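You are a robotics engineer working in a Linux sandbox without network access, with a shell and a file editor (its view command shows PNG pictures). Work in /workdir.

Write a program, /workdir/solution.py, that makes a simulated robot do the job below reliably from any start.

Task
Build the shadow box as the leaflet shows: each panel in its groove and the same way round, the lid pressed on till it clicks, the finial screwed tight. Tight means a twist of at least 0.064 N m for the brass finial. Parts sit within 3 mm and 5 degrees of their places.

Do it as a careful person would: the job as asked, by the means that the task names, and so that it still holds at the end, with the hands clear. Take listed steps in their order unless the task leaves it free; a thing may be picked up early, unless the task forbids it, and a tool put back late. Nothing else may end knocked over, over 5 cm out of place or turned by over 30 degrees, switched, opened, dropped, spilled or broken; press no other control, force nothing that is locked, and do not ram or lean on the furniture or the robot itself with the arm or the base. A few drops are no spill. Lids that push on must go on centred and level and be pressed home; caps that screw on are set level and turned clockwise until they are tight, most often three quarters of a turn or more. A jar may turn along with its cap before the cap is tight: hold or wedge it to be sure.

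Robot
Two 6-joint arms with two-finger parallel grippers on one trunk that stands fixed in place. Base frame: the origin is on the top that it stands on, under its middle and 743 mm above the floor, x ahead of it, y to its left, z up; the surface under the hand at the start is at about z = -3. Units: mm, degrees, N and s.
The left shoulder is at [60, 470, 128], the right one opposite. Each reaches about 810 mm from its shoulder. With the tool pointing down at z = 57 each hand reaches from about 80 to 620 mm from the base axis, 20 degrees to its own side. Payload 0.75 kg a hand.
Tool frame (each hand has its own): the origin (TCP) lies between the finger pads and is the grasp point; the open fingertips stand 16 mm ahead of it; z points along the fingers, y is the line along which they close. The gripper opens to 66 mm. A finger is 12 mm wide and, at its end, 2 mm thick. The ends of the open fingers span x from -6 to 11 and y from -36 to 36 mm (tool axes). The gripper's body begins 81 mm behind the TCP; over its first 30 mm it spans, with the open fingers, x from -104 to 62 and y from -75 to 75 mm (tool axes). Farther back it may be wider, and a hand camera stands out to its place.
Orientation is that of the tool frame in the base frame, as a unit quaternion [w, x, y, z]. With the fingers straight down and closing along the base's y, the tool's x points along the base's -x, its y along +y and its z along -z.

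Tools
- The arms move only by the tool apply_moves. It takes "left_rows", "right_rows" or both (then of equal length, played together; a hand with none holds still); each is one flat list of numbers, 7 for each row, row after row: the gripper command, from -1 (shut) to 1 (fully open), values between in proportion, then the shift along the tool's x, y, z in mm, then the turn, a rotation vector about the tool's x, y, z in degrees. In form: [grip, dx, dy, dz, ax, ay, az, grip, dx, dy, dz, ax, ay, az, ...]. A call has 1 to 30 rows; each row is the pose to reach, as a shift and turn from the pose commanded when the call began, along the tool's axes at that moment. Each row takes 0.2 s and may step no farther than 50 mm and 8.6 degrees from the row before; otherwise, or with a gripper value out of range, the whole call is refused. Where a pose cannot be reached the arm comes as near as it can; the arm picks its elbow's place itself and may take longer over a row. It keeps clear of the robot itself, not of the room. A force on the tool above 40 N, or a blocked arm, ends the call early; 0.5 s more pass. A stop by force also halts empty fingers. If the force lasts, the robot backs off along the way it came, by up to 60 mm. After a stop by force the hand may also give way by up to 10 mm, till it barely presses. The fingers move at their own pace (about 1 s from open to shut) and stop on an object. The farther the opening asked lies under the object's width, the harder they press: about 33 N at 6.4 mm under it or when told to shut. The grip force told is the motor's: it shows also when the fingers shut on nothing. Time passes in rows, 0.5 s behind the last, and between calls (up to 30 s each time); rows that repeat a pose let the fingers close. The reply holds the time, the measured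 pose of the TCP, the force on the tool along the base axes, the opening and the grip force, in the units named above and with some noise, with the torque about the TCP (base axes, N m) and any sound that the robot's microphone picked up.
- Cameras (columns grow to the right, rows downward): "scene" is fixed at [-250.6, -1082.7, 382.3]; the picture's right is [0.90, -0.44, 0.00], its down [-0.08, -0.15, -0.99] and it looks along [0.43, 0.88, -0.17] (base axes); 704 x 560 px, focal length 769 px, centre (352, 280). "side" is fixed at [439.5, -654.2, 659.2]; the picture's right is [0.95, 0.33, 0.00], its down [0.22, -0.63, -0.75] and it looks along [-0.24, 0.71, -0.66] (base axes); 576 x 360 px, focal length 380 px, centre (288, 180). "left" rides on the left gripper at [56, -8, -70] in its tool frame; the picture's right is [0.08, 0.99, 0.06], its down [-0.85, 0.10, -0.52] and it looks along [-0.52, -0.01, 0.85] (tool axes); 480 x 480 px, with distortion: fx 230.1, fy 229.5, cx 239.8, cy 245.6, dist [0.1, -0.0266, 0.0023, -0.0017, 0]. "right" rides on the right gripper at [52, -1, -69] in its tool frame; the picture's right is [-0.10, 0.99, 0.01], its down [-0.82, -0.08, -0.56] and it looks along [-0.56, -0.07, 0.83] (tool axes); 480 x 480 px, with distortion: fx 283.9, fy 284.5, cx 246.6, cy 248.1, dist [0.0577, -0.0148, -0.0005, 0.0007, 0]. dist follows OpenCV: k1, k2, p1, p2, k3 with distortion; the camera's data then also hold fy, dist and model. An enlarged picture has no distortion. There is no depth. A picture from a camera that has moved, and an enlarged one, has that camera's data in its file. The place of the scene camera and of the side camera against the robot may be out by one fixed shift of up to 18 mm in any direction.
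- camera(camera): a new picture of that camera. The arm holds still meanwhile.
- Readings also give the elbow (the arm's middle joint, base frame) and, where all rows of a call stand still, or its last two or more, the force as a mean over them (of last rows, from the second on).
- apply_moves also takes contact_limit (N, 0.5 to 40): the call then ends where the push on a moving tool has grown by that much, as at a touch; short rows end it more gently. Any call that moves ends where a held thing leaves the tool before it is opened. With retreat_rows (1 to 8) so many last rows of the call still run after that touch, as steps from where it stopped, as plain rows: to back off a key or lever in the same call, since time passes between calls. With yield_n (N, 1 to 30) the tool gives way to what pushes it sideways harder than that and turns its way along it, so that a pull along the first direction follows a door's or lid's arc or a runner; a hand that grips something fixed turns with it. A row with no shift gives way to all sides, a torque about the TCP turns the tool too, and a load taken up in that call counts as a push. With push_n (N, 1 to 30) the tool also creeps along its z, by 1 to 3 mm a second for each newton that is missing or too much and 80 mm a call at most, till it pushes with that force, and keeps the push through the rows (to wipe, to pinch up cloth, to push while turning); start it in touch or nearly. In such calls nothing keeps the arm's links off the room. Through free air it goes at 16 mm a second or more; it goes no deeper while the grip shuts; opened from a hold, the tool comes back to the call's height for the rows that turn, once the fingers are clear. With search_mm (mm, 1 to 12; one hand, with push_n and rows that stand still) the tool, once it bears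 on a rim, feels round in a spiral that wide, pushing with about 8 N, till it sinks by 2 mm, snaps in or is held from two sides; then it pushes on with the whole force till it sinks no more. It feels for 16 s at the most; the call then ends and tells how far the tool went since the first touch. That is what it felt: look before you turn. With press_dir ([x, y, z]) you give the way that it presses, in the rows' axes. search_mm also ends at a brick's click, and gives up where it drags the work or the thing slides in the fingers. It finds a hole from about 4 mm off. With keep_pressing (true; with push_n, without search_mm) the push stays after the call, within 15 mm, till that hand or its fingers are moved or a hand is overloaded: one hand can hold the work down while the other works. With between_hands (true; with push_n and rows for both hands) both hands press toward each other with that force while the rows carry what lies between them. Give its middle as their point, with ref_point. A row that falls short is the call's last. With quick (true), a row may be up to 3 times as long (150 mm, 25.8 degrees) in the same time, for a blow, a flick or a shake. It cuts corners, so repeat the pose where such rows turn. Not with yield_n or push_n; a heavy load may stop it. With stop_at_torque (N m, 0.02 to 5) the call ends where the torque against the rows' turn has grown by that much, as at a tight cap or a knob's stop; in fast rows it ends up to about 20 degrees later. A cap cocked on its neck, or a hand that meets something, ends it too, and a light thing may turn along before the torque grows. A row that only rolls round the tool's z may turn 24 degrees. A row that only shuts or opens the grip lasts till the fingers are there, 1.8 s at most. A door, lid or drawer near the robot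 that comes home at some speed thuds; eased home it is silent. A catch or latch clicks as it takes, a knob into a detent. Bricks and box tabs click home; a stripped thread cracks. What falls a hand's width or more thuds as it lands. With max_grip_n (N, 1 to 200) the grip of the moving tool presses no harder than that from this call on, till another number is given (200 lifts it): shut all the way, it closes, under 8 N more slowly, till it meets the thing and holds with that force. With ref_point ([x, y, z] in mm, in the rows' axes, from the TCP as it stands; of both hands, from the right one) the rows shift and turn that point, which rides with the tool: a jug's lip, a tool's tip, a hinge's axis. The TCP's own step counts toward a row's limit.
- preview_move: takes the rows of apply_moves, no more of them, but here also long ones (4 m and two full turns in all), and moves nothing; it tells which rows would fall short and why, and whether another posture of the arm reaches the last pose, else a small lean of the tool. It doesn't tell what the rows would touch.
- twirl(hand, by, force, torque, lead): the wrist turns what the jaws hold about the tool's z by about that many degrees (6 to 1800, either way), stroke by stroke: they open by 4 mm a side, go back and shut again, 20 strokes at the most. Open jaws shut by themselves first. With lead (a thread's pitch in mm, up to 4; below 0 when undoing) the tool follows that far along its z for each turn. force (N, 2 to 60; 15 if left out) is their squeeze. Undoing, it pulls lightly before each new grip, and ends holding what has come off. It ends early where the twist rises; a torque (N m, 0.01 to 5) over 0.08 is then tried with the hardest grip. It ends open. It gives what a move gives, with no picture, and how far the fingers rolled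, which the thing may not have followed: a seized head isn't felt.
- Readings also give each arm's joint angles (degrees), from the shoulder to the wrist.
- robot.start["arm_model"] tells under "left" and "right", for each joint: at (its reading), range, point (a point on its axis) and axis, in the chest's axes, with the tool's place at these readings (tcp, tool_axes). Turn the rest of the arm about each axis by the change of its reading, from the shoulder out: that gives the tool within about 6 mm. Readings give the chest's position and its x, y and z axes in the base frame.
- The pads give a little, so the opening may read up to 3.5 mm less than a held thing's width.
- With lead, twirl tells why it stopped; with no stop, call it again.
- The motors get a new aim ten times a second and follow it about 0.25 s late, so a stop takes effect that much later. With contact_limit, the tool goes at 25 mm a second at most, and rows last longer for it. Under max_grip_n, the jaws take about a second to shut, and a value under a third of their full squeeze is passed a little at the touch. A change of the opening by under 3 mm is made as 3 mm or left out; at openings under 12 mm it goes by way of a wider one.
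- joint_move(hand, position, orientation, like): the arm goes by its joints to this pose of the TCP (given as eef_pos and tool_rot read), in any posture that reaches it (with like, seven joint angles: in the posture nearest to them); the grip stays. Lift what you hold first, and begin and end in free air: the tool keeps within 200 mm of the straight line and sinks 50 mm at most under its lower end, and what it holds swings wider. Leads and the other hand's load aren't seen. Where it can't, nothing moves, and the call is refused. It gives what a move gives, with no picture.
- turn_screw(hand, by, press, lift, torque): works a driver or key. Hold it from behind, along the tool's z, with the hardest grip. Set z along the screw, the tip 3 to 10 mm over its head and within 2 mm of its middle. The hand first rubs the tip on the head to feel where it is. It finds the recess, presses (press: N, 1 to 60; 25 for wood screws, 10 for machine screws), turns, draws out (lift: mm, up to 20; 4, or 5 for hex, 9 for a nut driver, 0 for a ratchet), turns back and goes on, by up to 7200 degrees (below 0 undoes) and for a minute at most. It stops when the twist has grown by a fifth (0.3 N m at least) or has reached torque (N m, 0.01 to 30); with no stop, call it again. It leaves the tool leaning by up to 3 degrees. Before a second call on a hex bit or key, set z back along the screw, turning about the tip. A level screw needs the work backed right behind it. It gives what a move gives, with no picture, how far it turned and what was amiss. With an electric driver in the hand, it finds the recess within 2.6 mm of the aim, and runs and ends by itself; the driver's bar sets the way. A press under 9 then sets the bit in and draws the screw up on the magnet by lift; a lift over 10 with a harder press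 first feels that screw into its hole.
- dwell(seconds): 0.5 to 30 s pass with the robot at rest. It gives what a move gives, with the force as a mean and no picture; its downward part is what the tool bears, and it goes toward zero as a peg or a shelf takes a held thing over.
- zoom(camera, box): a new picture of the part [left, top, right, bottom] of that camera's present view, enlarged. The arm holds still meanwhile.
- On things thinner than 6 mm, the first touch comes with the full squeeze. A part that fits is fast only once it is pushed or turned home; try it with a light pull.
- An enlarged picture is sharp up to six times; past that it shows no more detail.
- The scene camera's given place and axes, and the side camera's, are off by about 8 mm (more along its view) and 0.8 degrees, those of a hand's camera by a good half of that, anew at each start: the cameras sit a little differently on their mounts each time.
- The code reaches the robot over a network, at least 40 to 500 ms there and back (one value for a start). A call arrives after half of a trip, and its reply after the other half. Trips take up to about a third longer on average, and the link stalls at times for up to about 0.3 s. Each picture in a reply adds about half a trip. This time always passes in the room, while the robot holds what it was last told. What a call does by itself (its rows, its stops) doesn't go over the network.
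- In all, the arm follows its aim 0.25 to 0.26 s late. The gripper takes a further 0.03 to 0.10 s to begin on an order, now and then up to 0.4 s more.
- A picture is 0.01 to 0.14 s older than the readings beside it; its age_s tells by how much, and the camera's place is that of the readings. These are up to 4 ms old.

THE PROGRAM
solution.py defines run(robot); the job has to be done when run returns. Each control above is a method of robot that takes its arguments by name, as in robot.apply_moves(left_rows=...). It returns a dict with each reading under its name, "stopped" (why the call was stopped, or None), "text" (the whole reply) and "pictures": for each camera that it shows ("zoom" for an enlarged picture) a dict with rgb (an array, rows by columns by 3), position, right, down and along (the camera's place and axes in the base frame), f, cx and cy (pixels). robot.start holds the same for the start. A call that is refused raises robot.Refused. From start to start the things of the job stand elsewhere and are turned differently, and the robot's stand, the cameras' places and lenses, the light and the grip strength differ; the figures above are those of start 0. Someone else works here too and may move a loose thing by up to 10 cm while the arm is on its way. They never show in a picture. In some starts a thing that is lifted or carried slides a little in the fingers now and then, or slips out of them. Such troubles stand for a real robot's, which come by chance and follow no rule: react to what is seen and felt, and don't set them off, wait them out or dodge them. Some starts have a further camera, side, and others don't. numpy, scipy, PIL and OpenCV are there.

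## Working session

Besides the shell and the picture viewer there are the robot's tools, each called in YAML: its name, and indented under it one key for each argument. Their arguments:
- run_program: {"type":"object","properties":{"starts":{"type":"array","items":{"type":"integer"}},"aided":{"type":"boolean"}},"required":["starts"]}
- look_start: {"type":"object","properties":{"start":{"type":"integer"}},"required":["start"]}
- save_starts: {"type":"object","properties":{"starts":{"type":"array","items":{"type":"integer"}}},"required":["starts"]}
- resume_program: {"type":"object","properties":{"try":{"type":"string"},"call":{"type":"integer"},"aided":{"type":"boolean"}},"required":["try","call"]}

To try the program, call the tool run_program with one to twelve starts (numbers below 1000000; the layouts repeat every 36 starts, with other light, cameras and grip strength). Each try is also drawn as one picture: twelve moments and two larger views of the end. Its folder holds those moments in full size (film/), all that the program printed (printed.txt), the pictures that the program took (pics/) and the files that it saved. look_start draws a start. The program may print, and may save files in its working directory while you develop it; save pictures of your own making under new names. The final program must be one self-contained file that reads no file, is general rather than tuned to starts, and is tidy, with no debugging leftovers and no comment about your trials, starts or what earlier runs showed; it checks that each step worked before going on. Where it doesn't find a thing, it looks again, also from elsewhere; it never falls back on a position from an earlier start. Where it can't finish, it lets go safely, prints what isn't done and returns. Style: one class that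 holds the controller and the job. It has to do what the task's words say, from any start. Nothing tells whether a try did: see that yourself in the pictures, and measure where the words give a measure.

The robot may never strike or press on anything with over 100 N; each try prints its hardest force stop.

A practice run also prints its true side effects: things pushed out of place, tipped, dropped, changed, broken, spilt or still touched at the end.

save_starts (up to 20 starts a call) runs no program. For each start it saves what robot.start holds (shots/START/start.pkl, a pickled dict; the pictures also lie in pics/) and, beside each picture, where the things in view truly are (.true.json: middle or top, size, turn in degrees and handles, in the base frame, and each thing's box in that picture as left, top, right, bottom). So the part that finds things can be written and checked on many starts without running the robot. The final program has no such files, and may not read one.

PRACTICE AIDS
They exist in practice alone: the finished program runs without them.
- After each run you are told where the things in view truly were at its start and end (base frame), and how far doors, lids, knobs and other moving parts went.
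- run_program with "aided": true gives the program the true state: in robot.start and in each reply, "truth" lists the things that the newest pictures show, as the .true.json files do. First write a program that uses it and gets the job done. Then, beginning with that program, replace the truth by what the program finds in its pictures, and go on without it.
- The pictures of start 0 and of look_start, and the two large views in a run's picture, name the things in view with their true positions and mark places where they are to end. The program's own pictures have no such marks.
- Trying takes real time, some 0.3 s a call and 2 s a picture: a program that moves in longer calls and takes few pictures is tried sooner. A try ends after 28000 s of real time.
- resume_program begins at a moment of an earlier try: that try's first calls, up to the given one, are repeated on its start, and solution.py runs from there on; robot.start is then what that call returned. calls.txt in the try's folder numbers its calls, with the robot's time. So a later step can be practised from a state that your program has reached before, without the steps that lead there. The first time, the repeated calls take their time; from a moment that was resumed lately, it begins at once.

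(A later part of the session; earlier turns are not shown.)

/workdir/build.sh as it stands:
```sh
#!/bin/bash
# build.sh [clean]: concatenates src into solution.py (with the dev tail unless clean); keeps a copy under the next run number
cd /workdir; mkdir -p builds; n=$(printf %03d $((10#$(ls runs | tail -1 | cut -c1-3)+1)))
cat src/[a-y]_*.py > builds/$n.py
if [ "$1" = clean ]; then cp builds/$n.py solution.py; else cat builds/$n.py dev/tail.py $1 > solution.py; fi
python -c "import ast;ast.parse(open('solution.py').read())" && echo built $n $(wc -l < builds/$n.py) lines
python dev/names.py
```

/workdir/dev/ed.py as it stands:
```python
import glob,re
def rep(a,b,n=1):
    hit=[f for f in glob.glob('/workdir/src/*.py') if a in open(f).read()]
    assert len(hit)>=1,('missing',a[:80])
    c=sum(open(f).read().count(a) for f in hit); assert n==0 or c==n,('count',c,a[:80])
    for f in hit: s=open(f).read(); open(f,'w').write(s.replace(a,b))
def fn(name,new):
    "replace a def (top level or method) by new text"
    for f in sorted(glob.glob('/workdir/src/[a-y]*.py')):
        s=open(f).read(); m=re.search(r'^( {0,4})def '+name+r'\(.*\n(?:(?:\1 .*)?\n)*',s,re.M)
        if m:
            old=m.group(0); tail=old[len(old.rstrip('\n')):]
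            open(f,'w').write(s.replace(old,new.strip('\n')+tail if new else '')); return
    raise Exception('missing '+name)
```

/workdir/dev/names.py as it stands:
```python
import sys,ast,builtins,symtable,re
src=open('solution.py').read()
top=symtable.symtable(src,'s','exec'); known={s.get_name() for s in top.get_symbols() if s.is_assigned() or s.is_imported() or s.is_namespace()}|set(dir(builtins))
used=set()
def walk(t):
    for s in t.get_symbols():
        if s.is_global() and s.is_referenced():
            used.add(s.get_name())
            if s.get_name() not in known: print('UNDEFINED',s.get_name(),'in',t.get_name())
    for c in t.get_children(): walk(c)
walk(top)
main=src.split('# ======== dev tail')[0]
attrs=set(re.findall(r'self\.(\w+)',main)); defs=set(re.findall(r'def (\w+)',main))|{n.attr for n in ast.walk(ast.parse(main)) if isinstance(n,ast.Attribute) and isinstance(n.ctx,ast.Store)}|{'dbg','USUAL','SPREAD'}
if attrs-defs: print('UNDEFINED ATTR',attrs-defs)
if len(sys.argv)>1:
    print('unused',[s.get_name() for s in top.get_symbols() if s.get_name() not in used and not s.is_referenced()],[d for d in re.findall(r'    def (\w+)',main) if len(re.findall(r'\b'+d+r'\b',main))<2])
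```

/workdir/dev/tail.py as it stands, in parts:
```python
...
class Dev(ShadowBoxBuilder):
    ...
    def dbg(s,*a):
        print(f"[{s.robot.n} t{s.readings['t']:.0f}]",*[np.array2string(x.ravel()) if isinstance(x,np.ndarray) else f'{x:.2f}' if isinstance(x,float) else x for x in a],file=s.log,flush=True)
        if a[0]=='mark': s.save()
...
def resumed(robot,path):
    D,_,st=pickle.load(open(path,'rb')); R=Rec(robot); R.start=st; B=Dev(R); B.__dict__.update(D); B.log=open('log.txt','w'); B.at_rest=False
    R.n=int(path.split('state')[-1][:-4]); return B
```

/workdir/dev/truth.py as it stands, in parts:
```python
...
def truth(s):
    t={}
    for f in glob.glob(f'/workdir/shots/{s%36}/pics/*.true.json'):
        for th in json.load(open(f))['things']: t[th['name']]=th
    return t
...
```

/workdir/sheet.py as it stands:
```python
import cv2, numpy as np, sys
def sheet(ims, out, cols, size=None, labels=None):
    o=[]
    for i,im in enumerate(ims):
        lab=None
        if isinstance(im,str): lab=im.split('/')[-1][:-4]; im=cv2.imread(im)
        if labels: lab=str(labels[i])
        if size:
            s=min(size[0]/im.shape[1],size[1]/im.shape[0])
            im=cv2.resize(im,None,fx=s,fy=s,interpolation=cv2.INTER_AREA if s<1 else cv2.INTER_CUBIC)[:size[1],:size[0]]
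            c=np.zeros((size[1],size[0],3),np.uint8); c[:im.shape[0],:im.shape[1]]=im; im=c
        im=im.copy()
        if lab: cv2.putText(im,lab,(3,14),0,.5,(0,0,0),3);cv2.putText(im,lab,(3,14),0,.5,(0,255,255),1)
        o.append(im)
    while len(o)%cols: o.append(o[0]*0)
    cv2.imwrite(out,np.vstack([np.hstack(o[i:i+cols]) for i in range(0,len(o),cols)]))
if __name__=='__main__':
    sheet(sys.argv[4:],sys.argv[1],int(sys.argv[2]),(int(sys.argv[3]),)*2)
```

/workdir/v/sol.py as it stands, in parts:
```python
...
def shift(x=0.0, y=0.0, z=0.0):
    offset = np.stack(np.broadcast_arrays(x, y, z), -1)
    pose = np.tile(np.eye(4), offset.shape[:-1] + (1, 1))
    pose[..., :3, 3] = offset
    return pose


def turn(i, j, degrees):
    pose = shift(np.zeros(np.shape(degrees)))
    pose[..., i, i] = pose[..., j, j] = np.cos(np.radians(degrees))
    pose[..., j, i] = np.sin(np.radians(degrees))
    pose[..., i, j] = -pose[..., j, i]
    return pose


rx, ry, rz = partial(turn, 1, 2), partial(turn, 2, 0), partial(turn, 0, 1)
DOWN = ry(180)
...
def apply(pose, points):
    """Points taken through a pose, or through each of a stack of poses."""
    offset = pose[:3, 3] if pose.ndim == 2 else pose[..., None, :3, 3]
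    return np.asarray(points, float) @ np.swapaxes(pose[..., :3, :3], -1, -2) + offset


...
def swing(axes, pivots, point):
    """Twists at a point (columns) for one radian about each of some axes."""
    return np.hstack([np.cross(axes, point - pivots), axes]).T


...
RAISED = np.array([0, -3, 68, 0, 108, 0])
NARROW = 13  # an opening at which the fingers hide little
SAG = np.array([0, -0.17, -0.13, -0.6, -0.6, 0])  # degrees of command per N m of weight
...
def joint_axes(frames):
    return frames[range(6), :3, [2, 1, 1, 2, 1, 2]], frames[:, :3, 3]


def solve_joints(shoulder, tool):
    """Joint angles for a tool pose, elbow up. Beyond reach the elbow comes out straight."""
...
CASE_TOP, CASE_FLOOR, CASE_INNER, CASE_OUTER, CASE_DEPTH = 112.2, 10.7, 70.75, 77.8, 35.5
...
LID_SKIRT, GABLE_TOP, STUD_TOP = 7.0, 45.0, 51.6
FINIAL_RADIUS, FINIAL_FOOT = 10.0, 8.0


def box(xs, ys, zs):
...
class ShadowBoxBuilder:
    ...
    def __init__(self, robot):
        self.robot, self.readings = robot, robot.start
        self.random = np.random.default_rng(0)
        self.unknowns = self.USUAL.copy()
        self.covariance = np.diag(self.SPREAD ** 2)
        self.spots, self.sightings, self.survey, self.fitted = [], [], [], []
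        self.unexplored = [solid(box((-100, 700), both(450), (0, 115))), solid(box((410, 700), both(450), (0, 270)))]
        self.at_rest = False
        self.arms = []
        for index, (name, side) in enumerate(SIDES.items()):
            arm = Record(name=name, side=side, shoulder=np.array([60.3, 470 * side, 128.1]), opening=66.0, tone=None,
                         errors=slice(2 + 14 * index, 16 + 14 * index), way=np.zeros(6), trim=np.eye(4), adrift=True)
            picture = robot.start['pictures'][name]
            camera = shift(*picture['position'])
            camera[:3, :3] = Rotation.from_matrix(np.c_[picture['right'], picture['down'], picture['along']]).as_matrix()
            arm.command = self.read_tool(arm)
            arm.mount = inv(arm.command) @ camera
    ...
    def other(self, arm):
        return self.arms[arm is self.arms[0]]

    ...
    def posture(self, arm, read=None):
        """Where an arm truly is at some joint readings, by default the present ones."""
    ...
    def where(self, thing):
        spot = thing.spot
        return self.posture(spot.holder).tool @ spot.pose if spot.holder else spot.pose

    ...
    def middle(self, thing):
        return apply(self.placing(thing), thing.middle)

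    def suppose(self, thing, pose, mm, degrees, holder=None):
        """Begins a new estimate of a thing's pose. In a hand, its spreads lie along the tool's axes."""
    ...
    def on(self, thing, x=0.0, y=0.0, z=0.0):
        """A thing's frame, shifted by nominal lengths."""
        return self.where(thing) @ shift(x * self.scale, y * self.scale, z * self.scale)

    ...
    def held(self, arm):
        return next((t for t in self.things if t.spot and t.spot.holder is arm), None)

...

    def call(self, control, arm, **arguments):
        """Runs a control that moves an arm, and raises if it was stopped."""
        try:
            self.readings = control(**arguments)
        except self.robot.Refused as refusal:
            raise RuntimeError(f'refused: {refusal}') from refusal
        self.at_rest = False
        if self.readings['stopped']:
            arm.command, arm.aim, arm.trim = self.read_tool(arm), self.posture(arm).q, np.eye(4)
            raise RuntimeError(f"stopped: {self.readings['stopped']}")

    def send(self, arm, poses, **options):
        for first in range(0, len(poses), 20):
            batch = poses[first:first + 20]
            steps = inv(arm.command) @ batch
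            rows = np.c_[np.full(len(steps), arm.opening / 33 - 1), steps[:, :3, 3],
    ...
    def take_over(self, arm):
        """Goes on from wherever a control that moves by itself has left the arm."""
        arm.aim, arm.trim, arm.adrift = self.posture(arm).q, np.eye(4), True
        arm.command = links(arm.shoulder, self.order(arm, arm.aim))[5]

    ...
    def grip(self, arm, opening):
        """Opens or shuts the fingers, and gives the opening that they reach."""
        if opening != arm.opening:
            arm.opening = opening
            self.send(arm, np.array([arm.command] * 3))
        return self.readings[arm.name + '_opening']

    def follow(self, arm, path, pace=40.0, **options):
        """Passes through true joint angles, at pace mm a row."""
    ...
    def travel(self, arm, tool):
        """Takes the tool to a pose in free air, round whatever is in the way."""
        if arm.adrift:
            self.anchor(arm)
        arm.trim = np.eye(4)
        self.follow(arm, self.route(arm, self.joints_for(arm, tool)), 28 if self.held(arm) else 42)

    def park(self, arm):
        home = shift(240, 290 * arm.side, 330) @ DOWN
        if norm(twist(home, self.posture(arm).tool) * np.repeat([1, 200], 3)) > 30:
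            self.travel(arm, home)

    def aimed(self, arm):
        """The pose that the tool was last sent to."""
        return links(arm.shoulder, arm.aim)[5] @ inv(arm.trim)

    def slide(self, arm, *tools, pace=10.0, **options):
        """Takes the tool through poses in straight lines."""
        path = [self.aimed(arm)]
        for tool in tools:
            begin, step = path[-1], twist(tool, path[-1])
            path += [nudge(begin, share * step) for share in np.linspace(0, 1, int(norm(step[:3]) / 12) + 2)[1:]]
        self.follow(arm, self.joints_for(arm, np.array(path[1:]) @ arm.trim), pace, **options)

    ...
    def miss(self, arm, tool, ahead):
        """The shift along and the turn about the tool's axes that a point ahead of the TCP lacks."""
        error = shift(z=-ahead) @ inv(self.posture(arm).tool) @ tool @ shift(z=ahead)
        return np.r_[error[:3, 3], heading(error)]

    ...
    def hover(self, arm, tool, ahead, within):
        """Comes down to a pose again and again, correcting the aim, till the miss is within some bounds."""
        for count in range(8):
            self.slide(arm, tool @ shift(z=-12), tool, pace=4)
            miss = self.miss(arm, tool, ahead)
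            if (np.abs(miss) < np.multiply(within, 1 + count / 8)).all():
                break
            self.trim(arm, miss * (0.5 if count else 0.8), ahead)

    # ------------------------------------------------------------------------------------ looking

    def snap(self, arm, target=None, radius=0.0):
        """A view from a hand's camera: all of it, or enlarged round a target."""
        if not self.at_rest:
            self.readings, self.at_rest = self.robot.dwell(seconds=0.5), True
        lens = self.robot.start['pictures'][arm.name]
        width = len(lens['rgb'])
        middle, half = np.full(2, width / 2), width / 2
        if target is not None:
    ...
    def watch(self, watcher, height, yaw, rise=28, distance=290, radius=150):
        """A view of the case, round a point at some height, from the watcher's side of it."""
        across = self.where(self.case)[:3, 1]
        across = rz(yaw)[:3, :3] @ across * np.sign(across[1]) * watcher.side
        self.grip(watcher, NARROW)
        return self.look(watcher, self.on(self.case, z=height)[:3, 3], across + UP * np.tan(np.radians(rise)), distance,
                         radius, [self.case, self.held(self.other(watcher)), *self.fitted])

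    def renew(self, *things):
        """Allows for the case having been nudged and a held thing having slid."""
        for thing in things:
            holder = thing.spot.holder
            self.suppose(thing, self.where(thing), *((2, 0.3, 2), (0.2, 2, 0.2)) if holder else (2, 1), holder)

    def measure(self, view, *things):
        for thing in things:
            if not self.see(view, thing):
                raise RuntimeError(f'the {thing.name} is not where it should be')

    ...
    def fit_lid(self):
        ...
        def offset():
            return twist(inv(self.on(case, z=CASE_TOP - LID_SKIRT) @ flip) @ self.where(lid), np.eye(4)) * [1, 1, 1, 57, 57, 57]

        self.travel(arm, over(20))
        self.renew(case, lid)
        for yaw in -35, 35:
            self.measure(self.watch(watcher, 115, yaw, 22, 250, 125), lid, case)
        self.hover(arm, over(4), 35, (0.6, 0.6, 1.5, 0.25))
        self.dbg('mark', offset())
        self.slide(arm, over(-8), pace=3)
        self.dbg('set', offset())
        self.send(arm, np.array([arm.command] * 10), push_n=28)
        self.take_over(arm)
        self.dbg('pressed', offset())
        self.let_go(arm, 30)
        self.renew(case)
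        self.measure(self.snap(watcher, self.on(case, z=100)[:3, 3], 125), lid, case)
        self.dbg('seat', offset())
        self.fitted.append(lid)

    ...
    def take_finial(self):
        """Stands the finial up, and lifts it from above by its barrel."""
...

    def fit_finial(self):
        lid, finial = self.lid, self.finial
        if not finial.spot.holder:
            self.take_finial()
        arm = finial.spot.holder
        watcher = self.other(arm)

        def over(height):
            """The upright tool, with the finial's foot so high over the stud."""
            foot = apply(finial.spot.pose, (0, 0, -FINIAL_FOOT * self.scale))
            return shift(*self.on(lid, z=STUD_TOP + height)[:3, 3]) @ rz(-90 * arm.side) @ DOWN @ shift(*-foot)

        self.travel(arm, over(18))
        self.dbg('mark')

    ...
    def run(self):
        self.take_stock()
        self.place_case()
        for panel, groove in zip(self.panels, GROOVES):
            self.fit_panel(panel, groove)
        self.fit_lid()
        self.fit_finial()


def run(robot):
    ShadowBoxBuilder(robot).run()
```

```bash
cd /workdir && cat > /tmp/e.py <<'EOF'
from ed import *
fn('call','''
    def call(self, control, arm, **arguments):
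        """Runs a control that moves an arm, and raises if it was stopped or fell short."""
        try:
            self.readings = control(**arguments)
        except self.robot.Refused as refusal:
            raise RuntimeError(f'refused: {refusal}') from refusal
        self.at_rest = False
        lines = self.readings['text'].splitlines()
        self.clicks += sum(line.startswith('heard') and ('snap' in line or 'click' in line) for line in lines)
        trouble = self.readings['stopped'] or next((line for line in lines if 'out of reach' in line), None)
        if trouble:
            self.take_over(arm)
            raise RuntimeError(trouble)
''')
rep("        self.at_rest = False\n        self.arms = []","        self.at_rest, self.clicks = False, 0\n        self.arms = []")
rep('''    # ------------------------------------------------------------------------------------ looking
''','''    def bear_down(self, arm, force):
        """Has the joints push the tool straight down on what it touches, with about that force (N)."""
        before = self.posture(arm)
        per_newton = 1e-3 * SAG * swing(*joint_axes(before.frames), before.tool[:3, 3])[2]
        for _ in range(8):
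            lack = force - self.readings[arm.name + '_wrist_force'][2]
            if lack < 1 or self.posture(arm).tool[2, 3] < before.tool[2, 3] - 7:
                break
            self.follow(arm, [arm.aim + min(lack + 1, 8) * per_newton], 3)

    def relax(self, arm):
        """Takes the load off all joints but the tool's roll."""
        arm.aim, arm.way[:5], arm.trim = np.r_[self.posture(arm).q[:5], arm.aim[5]], 0, np.eye(4)
        self.follow(arm, [arm.aim], 4)

    def roll(self, arm, degrees, pace=18, **options):
        """Turns the tool about its axis, and gives the twist that then reads against a clockwise turn."""
        self.follow(arm, [arm.aim + np.r_[0, 0, 0, 0, 0, degrees]], pace, **options)
        return self.readings[arm.name + '_wrist_torque'][2]

    # ------------------------------------------------------------------------------------ looking
''')
fn('fit_finial','''
    def over_stud(self, arm, height):
        """The upright tool at a height over the gable, rolled back as far as a stroke begins."""
        tool = shift(z=height) @ shift(*self.on(self.lid, z=GABLE_TOP)[:3, 3]) @ DOWN
        return tool @ rz(-STROKE - solve_joints(arm.shoulder, tool)[5])

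    def fit_finial(self):
        """Sets the finial on the stud and gives it its first turn."""
        lid, finial = self.lid, self.finial
        if not finial.spot.holder:
            self.take_finial()
        arm = finial.spot.holder
        watcher = self.other(arm)

        def over(height):
            return self.over_stud(arm, height) @ shift(*-apply(finial.spot.pose, (0, 0, -FINIAL_FOOT * self.scale)))

        self.travel(arm, over(25))
        self.renew(finial, lid)
        for yaw in -35, 35:
            self.measure(self.watch(watcher, CASE_TOP + 55, yaw * arm.side, 20, 220, 95), finial, lid)
        self.hover(arm, over(9), 18, (0.5, 0.5, 1.5, 9))
        self.dbg('mark', self.finial_foot())
        self.slide(arm, over(2), pace=2)
        self.dbg('low', self.finial_foot())
        self.stroke(arm)
        self.renew(finial, lid)
        self.measure(self.snap(watcher, self.on(lid, z=40)[:3, 3], 95), finial, lid)
        self.dbg('mark', self.finial_foot())
        if (np.abs(self.finial_foot()) > (2.5, 2.5, 5.3)).any():
            raise RuntimeError('the finial did not go onto the stud')
        self.let_go(arm, 34, 10)

    def finial_foot(self):
        """Where the finial's foot is, from the foot of the stud."""
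        return (inv(self.on(self.lid, z=GABLE_TOP)) @ self.on(self.finial, z=-FINIAL_FOOT))[:3, 3]

    def stroke(self, arm):
        """Turns the finial as far as the wrist goes, and tells whether it is tight.

        The hand presses the box onto the table meanwhile, so that it can't turn along.
        """
        tight = False
        while not tight and arm.aim[5] < STROKE - 10:
            self.bear_down(arm, 9)
            try:
                self.twists.append(self.roll(arm, min(107, STROKE - arm.aim[5]), stop_at_torque=1.5 * TIGHT))
                self.dbg('rolled', self.twists[-1], np.array(self.readings[arm.name + '_wrist_force']), self.posture(arm).tool[:3, 3])
                if self.twists[-1] < np.median(self.twists) + 0.75 * TIGHT:
                    continue
            except RuntimeError as stop:
                if 'torque' not in str(stop):
                    raise
                self.bear_down(arm, 9)
            # A stop springs back a little, so the last degrees are turned one by one.
            extra = [0, 0]
            while not tight and len(extra) < 14:
                extra.append(self.roll(arm, 1.2) - np.median(self.twists))
                tight = np.mean(extra[-3:]) > 1.5 * TIGHT
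            self.dbg('snug', np.array(extra) * 100, np.array(self.readings[arm.name + '_wrist_force']))
        self.relax(arm)
        return tight

    def screw_finial(self):
        """Turns the finial till it is tight, with the fingers centred on it anew for each stroke."""
        lid = self.lid
        arm = min(self.arms, key=lambda a: norm(self.posture(a).tool[:3, 3] - self.middle(self.finial)))
        watcher = self.other(arm)
        self.grip(arm, 34)
        if norm(self.miss(arm, self.over_stud(arm, 30), 0)[:2]) > 5:
            self.park(watcher)
            self.travel(arm, self.over_stud(arm, 70))
            self.watch(watcher, CASE_TOP + 55, 35 * arm.side, 20, 220, 95)
        for _ in range(12):
            self.roll(arm, -STROKE - arm.aim[5], 24)
            self.renew(lid)
            self.measure(self.snap(watcher, self.on(lid, z=30)[:3, 3], 100), lid)
            self.hover(arm, self.over_stud(arm, 20.5) @ shift(-1), 10, (0.6, 0.8, 1.5, 9))
            if self.grip(arm, 0) < 13:
                raise RuntimeError('the finial is not between the fingers')
            tight = self.stroke(arm)
            self.let_go(arm, 34, 55 if tight else 10)
            if tight:
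                return
        raise RuntimeError('the finial does not get tight')
''')
fn('let_go','''
    def let_go(self, arm, opening, back=55):
        """Opens the fingers and draws the hand back along them."""
        thing = self.held(arm)
        if thing:
            self.suppose(thing, self.where(thing), 5, 4)
        self.grip(arm, opening)
        self.slide(arm, self.aimed(arm) @ shift(z=-back), pace=15)
''')
rep("FINIAL_RADIUS, FINIAL_FOOT = 10.0, 8.0\n","FINIAL_RADIUS, FINIAL_FOOT = 10.0, 8.0\nTIGHT = 0.064  # N m\n")
rep("NARROW = 13","STROKE = 158  # the tool rolls so far either way when it screws\nNARROW = 13")
rep("self.spots, self.sightings, self.survey, self.fitted = [], [], [], []","self.spots, self.sightings, self.survey, self.fitted = [], [], [], []\n        self.twists = [0.05]  # what the wrist reads while the finial runs freely")
rep("        self.fit_finial()\n","        self.fit_finial()\n        self.screw_finial()\n        for arm in self.arms:\n            self.park(arm)\n")
rep('''        self.send(arm, np.array([arm.command] * 10), push_n=28)
        self.take_over(arm)
        self.dbg('pressed', offset())
''','''        self.clicks = 0
        for force in 8, 16, 24, 32:
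            if not self.clicks:
                self.bear_down(arm, force)
                self.dbg('pressed', offset(), np.array(self.readings[arm.name + '_wrist_force']))
        self.relax(arm)
        self.dbg('relaxed', offset(), np.array(self.readings[arm.name + '_wrist_force']))
''')
EOF
./py /tmp/e.py; cat > dev/x.py <<'EOF'

def run(robot):
    t=robot.start['t']
    B=resumed(robot,'/workdir/runs/021_start109/state364.pkl' if abs(t-T109)<2 else '/workdir/runs/021_start111/state368.pkl'); s=B
    try:
        s.fit_lid(); s.fit_finial(); s.screw_finial()
        for a in s.arms: s.park(a)
    except RuntimeError as e: print(e)
EOF
echo "T109=$(grep '^364 ' runs/021_start109/calls.txt | cut -d' ' -f2)" >> dev/x.py; tail -1 dev/x.py; ./build.sh dev/x.py
```

```text
T109=835.1
built 029 1521 lines
```

resume_program:
  try: "021_start109"
  call: 364

```text
start 109: the program ran to its end; ended at 1343 s after 217 calls; force stops 0; side effects: none; picture: runs/029_start109/film.png
truly, at the start (base frame, mm): grooved case middle [233.0, 30.0, 52.0], turned -94.0 degrees; sky panel middle [350.0, 234.0, 49.0], turned -106.0 degrees; hills panel middle [306.0, 246.0, 49.0], turned -106.0 degrees; village panel middle [300.0, -273.0, 49.0], turned -95.0 degrees; forest panel middle [263.0, -270.0, 49.0], turned -95.0 degrees; stag panel middle [395.0, 222.0, 49.0], turned -105.0 degrees; clear pane middle [337.0, -276.0, 49.0], turned -95.0 degrees; gabled lid middle [176.0, -279.0, 37.0], turned -91.0 degrees; brass finial middle [193.0, 302.0, 8.0], turned -11.0 degrees; shadow box leaflet middle [519.0, -102.0, 131.0], turned -104.0 degrees; slotted board middle [328.0, 240.0, 6.0], turned -105.0 degrees; panel board middle [259.0, -269.0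, 6.0], turned -95.0 degrees
truly, at the end (base frame, mm): grooved case middle [199.0, 3.0, 52.0], turned 0.0 degrees; sky panel middle [199.0, 28.0, 58.0], turned 0.0 degrees; hills panel middle [200.0, 18.0, 58.0], turned 0.0 degrees; village panel middle [200.0, 8.0, 58.0], turned 0.0 degrees; forest panel middle [200.0, -3.0, 58.0], turned 0.0 degrees; stag panel middle [200.0, -13.0, 58.0], turned 0.0 degrees; clear pane middle [199.0, -23.0, 58.0], turned 180.0 degrees; gabled lid middle [199.0, 3.0, 123.0], turned -180.0 degrees; brass finial middle [199.0, 3.0, 154.0], turned -63.0 degrees; panel board middle [258.0, -270.0, 6.0], turned -95.0 degrees; slotted board middle [326.0, 242.0, 6.0], turned -106.0 degrees; shadow box leaflet middle [519.0, -102.0, 131.0], turned -104.0 degrees
```

```bash
cd /workdir && ./lg 029 . 150 'approach'
```

```text
== 029_start109
[364] > fit_lid
[364] > pick right lid
[369] see 369 r lid 0.86 629 [0 -1.3 1.3 0 -0.4 -0.3] m 0.31
[375] grip 10.20
[380] see 380 l lid 0.89 542 [-0.5 0.2 0.3 0 0 -0.1] m 1.01
[380] see 380 l case 0.71 334 [-1.6 -0.9 0 0 0 -0.1] m 1.34
[384] see 384 l lid 0.89 550 [0.5 0.3 0.3 0 0.1 -0.] m 2.43
[384] see 384 l case 0.77 324 [0.2 0.1 0.1 0 0 -0.] m 3.82
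[386] hover [-1.4 0.4 -1.5 -0.1] [-0.5 -0.1 0.9 -0.1]
[386] mark [-0.6 0.1 11.2 0 -0.2 -0.1]
[387] set [0.2 0.5 3.1 0.4 -0.5 -0.1]
[388] pressed [0.3 0.4 1.9 0.4 -0.5 -0.1] [0.2 0.9 9.4]
[390] pressed [0.3 0.4 1.7 0.3 -0.5 -0.1] [-0.2 -0.4 15.8]
[391] TEXT ['heard: snap']
[393] pressed [0.3 0.2 0.7 0 -0.4 -0.1] [0.2 -0.4 24.]
[394] relaxed [0.3 0.1 0.8 0 -0.4 -0.1] [0.4 1.1 1.9]
[394] > let_go right
[398] see 398 l lid 0.91 588 [-0.3 0.7 -0.1 -0.1 0.8 0.] m 0.00
[398] see 398 l case 0.99 122 [0.1 0.1 0 0 0 -0.2] m 0.63
[398] seat [0 0.7 0.8 0 0.4 0.1]
[398] > fit_finial
[398] > stand_finial
[400] plan 54 180 0 1.43 [375 405 8.] 0.89
[400] > pick left finial
[405] see 405 l finial 0.80 116 [-0.3 0.8 -0.2 -0.1 -0.3 -0.3] m 0.25
[411] grip 17.70
[417] > let_go left
[419] > find finial
[432] see 429 l finial 0.88 134 [0.3 0 -0.6 0 0.7 0.3] m 0.08
[432] see 432 l finial 0.90 123 [0 0.1 -0.1 -0.1 -0.1 0.] m 0.43
[432] > pick left finial
[436] see 436 l finial 0.87 127 [-0.1 -0.1 0 0 0.1 0.1] m 0.13
[442] grip 17.00
[450] see 450 r finial 0.90 41 [0 0.4 -0.9 1.3 -0.1 0.] m 0.72
[450] see 450 r lid 0.98 544 [0.5 -0.2 -0.6 -0.2 -0.3 0.5] m 0.01
[454] see 454 r finial 0.82 34 [-0.5 -1.2 0.5 -0.2 0 0.] m 0.83
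[454] see 454 r lid 0.97 560 [-0.5 -0.3 0.4 0.1 0 -0.1] m 1.64
[457] hover [-0.9 -4.8 -0.9 -0.5] [-0.2 -0.9 -1.1 -0.4] [-0.2 -0.1 -0.3 0.1]
[457] mark [-0.2 -0.2 8.7]
[458] low [0.8 0.5 4.2]
[462] rolled 0.08 [-1.6 4.3 8.8] [199.8 0.9 159.8]
[463] rolled 0.06 [-0.4 1.5 8.] [201.4 1.8 159.1]
[465] rolled 0.08 [0.8 -1.8 7.8] [201.6 0.2 158.3]
[468] see 468 r finial 1.00 33 [-1.1 1 0.9 -0.2 -0.1 -0.] m 1.19
[468] see 468 r lid 0.96 586 [0.6 -0.2 0.3 0.1 0 -0.5] m 0.03
[468] mark [-0.3 1.6 2.7]
[468] > let_go left
[470] > screw_finial
[475] see 475 r lid 0.97 577 [0 -0.1 0 0 0 -0.1] m 0.00
[479] hover [1.3 -0.8 -2.5 -0.1] [-0.8 0.8 1 0.1] [0.8 -0.2 1.2 0.2] [-0.2 0.1 0.8 0.2]
[480] grip 17.00
[483] rolled 0.07 [-1.6 2.2 9.6] [200.7 1.3 159.4]
[484] rolled 0.06 [0 0.2 11.7] [201.3 1.7 159.2]
[485] rolled 0.05 [-0.5 0.4 8.] [201.5 0.7 158.9]
[486] > let_go left
[493] see 493 r lid 0.96 577 [0.2 0 0 0 0 0.] m 0.00
[498] hover [0.8 -0.5 -1 0.] [0.5 -0.3 -1.8 0.] [-0.9 0.1 0 0.] [0.1 -0.2 2.7 -0.1] [0.1 0.1 0.5 -0.1]
[499] grip 16.70
[503] rolled 0.09 [0.4 1.2 8.8] [200.7 1.5 159.1]
[504] rolled 0.01 [1.3 -0.9 11.9] [201.1 1.6 158.7]
[505] rolled 0.05 [0.6 -1.9 11.9] [201.1 1.3 158.2]
[506] > let_go left
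[513] see 513 r lid 0.96 578 [0 0 -0.1 0 -0.1 0.2] m 0.00
[514] hover [-0.2 -0.7 0.2 -0.1]
[515] grip 17.00
[518] rolled -0.01 [0.4 -2.5 11.3] [201.2 1.5 158.6]
[519] rolled 0.03 [-0.2 -0.2 6.] [200.8 1.6 158.4]
[521] rolled 0.05 [1.2 -0.1 10.3] [200.8 1.7 158.1]
[522] > let_go left
[529] see 529 r lid 0.96 578 [-0.1 0.1 0 0 0 0.] m 0.00
[533] hover [1.2 0 -0.6 0.] [0.3 0.4 -2.2 0.] [-0.8 0.5 4.4 0.1] [-0.4 0.1 -1 0.2]
[534] grip 17.00
[538] rolled 0.08 [0.4 2.2 7.3] [201.1 1.6 157.6]
[540] rolled 0.07 [0.4 0.3 10.2] [200.8 1.5 157.2]
[541] rolled 0.06 [1.7 -0.8 13.7] [200.8 1.4 157.]
[542] > let_go left
[549] see 549 r lid 0.97 580 [0 0 0 0 0 0.1] m 0.00
[552] hover [1.2 0.7 -1.5 0.] [0.4 -0.1 -3.7 0.] [0.2 0.1 0.8 0.]
[553] grip 17.00
[556] rolled 0.06 [0.7 1.3 7.] [200.9 1.7 159.]
[558] rolled 0.02 [-1.5 1 8.3] [201 1.7 158.7]
[559] rolled 0.06 [1 -1.7 10.1] [200.9 1.5 158.4]
[560] > let_go left
[567] see 567 r lid 0.96 578 [-0.2 0 0.1 0.1 0 0.] m 0.00
[568] hover [0.4 0.2 0.7 -0.1]
[569] grip 17.00
[571] TEXT ['stopped in row 8 (left hand): the torque grew by the amount asked; the commanded pose is now the measured one']
[575] snug [0 0 8 13 16.] [-1.1 -0.8 2.7]
[576] > let_go left
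```

View /workdir/runs/029_start109/film.png

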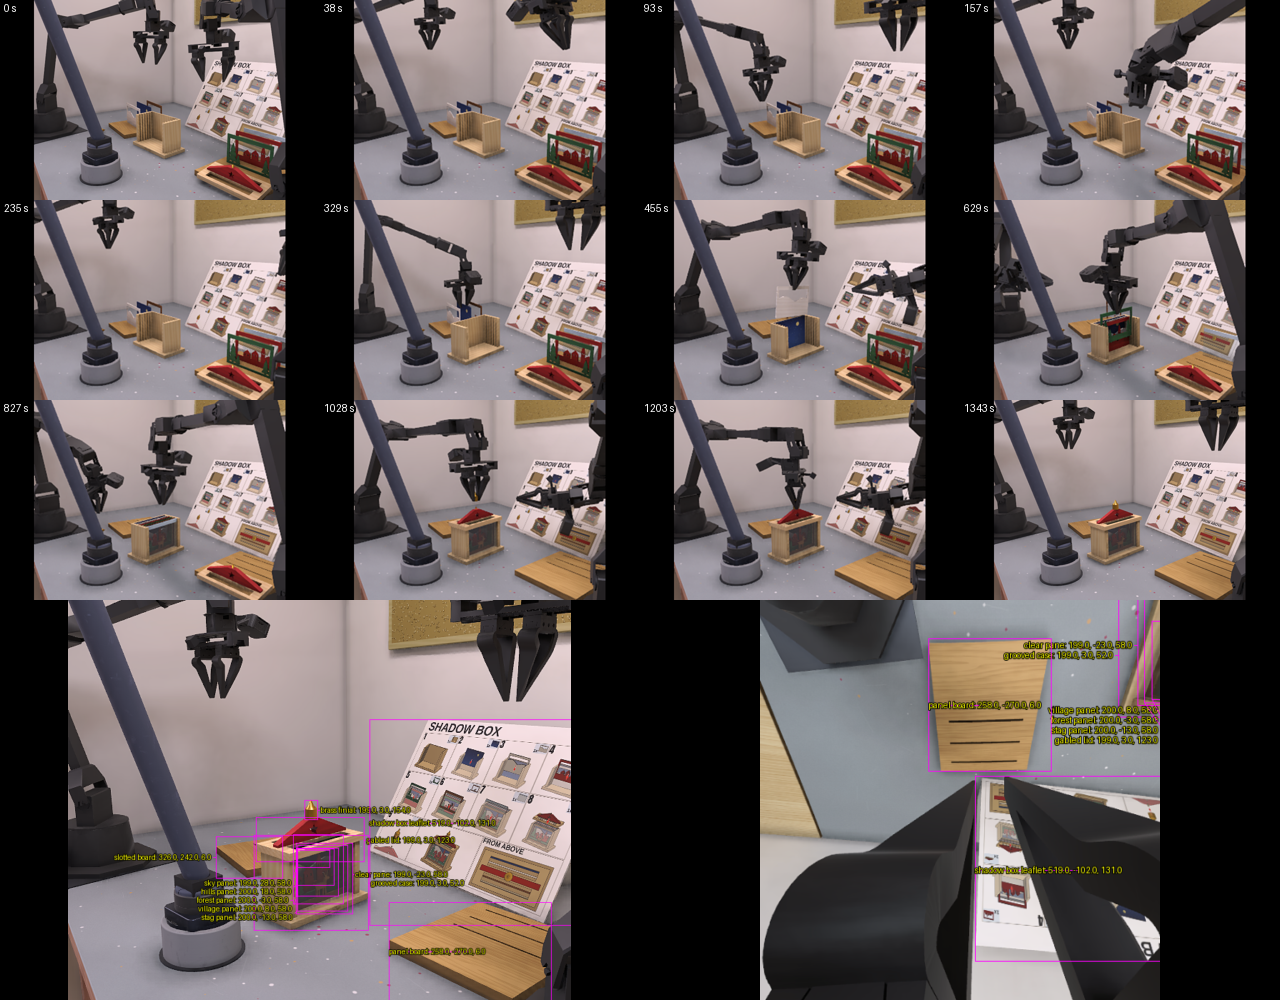

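```bash
cd /workdir
python sheet.py v/a.jpg 3 600 runs/021_start109/r339_clear.jpg runs/021_start109/r346_clear.jpg runs/021_start111/r345_clear.jpg; ls runs/007_start108/pics | head -70 | tr '\n' ' '; ls shots/20 shots/20/pics
```

```text
000_left.json 000_left.png 000_right.json 000_right.png 000_scene.json 000_scene.png 000_side.json 000_side.png 007_zoom.json 007_zoom.png 008_zoom.json 008_zoom.png 009_zoom.json 009_zoom.png 010_zoom.json 010_zoom.png 013_zoom.json 013_zoom.png 014_zoom.json 014_zoom.png 015_zoom.json 015_zoom.png 016_zoom.json 016_zoom.png 018_zoom.json 018_zoom.png 019_zoom.json 019_zoom.png 020_zoom.json 020_zoom.png 021_zoom.json 021_zoom.png 025_zoom.json 025_zoom.png 026_zoom.json 026_zoom.png 027_zoom.json 027_zoom.png 028_zoom.json 028_zoom.png 031_zoom.json 031_zoom.png 032_zoom.json 032_zoom.png 033_zoom.json 033_zoom.png 034_zoom.json 034_zoom.png 036_zoom.json 036_zoom.png 037_zoom.json 037_zoom.png 038_zoom.json 038_zoom.png 039_zoom.json 039_zoom.png 043_zoom.json 043_zoom.png 044_zoom.json 044_zoom.png 045_zoom.json 045_zoom.png 049_zoom.json 049_zoom.png 052_zoom.json 052_zoom.png 054_zoom.json 054_zoom.png 057_zoom.json 057_zoom.png shots/20:
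pics
start.pkl

shots/20/pics:
000_left.json
000_left.png
000_left.true.json
000_right.json
000_right.png
000_right.true.json
000_scene.json
000_scene.png
000_scene.true.json
000_side.json
000_side.png
000_side.true.json
```

View /workdir/v/a.jpg

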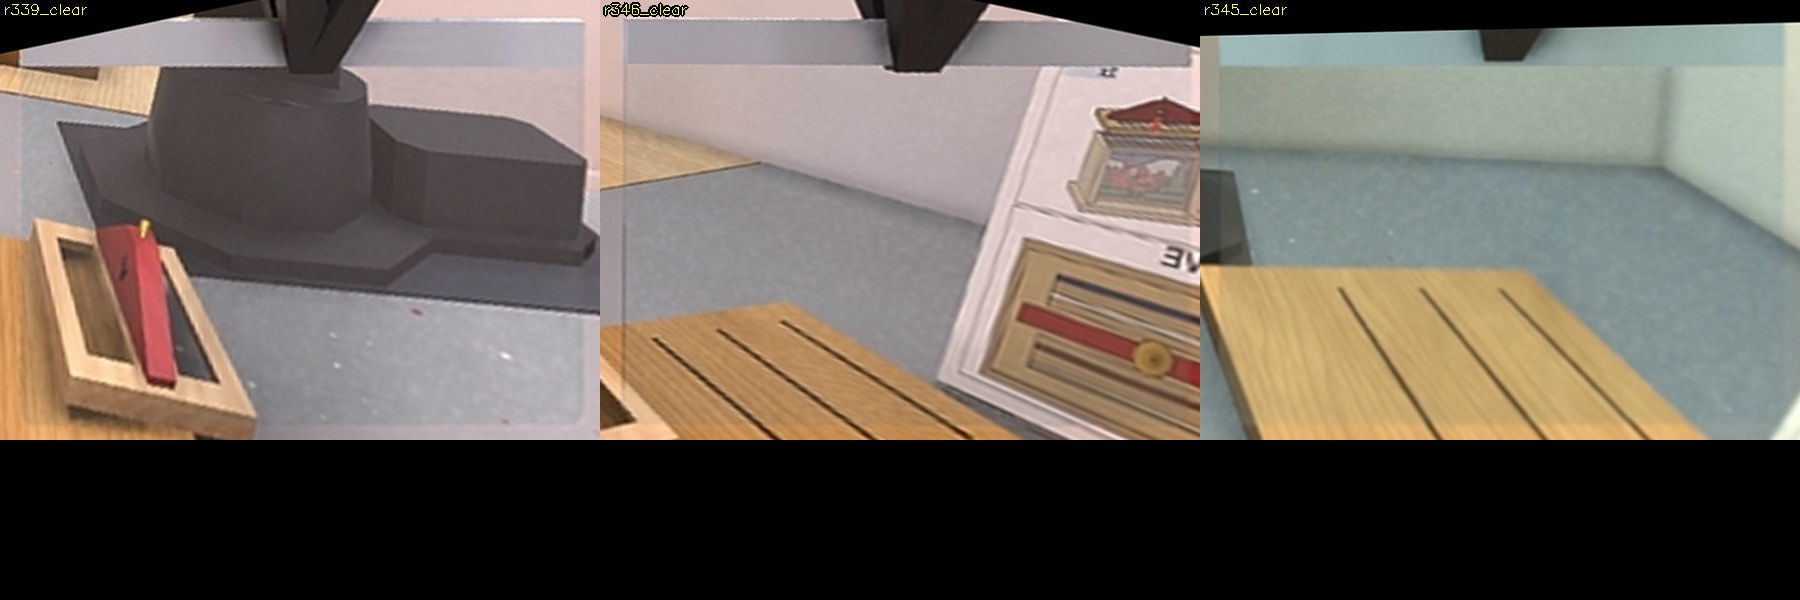

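```bash
cd /workdir && cat > /tmp/t6.py <<'EOF'
from truth import truth
for s in range(36):
    t=truth(s); print(s,[int(t[n]['yaw']) if n in t else None for n in ('grooved case','slotted board','panel board','sky panel','hills panel','village panel','forest panel','stag panel','clear pane','gabled lid')])
EOF
./py /tmp/t6.py
```

```text
0 [-51, -94, -83, 97, -94, 86, 97, -83, 86, 97]
1 [-94, -105, -95, -106, -106, -95, -95, -105, -95, -91]
2 [-82, -68, -94, -94, -68, 86, -68, 112, -94, 6]
3 [-28, -82, -83, 97, 97, 98, 97, 98, 98, -58]
4 [116, -126, -95, 85, 85, 54, 85, 54, 54, -93]
5 [-68, -75, -120, 60, 60, 105, -75, 105, -120, 57]
6 [-147, -91, -140, 40, 40, -91, 40, 89, 89, 36]
7 [-96, -93, -85, -85, 95, 87, -85, 87, 87, 98]
8 [17, 81, 76, -104, -104, -99, -104, -99, -99, -104]
9 [-92, -98, -98, 82, -98, 82, 82, 82, 82, -104]
10 [-104, -75, -92, 105, 88, -92, -75, 105, 88, -136]
11 [170, -94, -104, 76, 76, 86, 76, -95, 86, 102]
12 [44, -86, -105, 75, 75, 94, 75, 94, 94, 89]
13 [147, -94, -92, 88, -94, -91, 88, 86, 86, -93]
14 [19, -90, -94, 85, 86, 90, 86, 90, 90, 93]
15 [-35, -76, -99, 81, -99, -76, -99, -76, 104, -112]
16 [-100, -81, -87, 99, -81, -86, 93, 94, 99, 180]
17 [-106, -96, -100, 80, 80, 84, 80, -95, -96, 97]
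18 [-124, -78, -98, -78, 102, 102, 82, 82, -98, 39]
19 [67, -97, -103, 77, -103, 83, -103, 83, 83, -87]
20 [-3, -67, -84, 96, 96, -67, 96, -67, 113, 93]
21 [149, -94, -93, 87, -93, -94, -93, -94, 86, 115]
22 [95, -102, -107, -107, 73, 78, -107, 78, 78, -88]
23 [82, -87, -98, 82, 93, 82, 93, 82, -88, 71]
24 [-87, -102, -100, 80, -102, 81, 78, -102, -100, -131]
25 [37, -90, -113, 67, 67, 90, 67, 91, 91, 43]
26 [165, 74, 103, -77, -77, -106, -106, -77, -106, -82]
27 [-90, -95, -79, 101, 101, 85, 101, 85, 85, -58]
28 [179, -92, -83, 97, 97, 88, 97, 88, 88, -81]
29 [159, 57, 75, 57, -105, 75, -123, -106, -123, -105]
30 [158, -99, -100, 80, 80, 81, 80, 81, 81, 80]
31 [-89, -74, -83, 97, 97, 106, 97, 106, 106, -100]
32 [35, -80, -87, -79, 100, 93, 93, 100, -87, -71]
33 [-82, -102, -112, -102, 68, 78, -102, -111, -111, -107]
34 [126, -102, -111, 69, 77, 78, 69, 69, 78, 122]
35 [165, -105, -112, 68, 68, 75, 68, 75, 75, -105]
```

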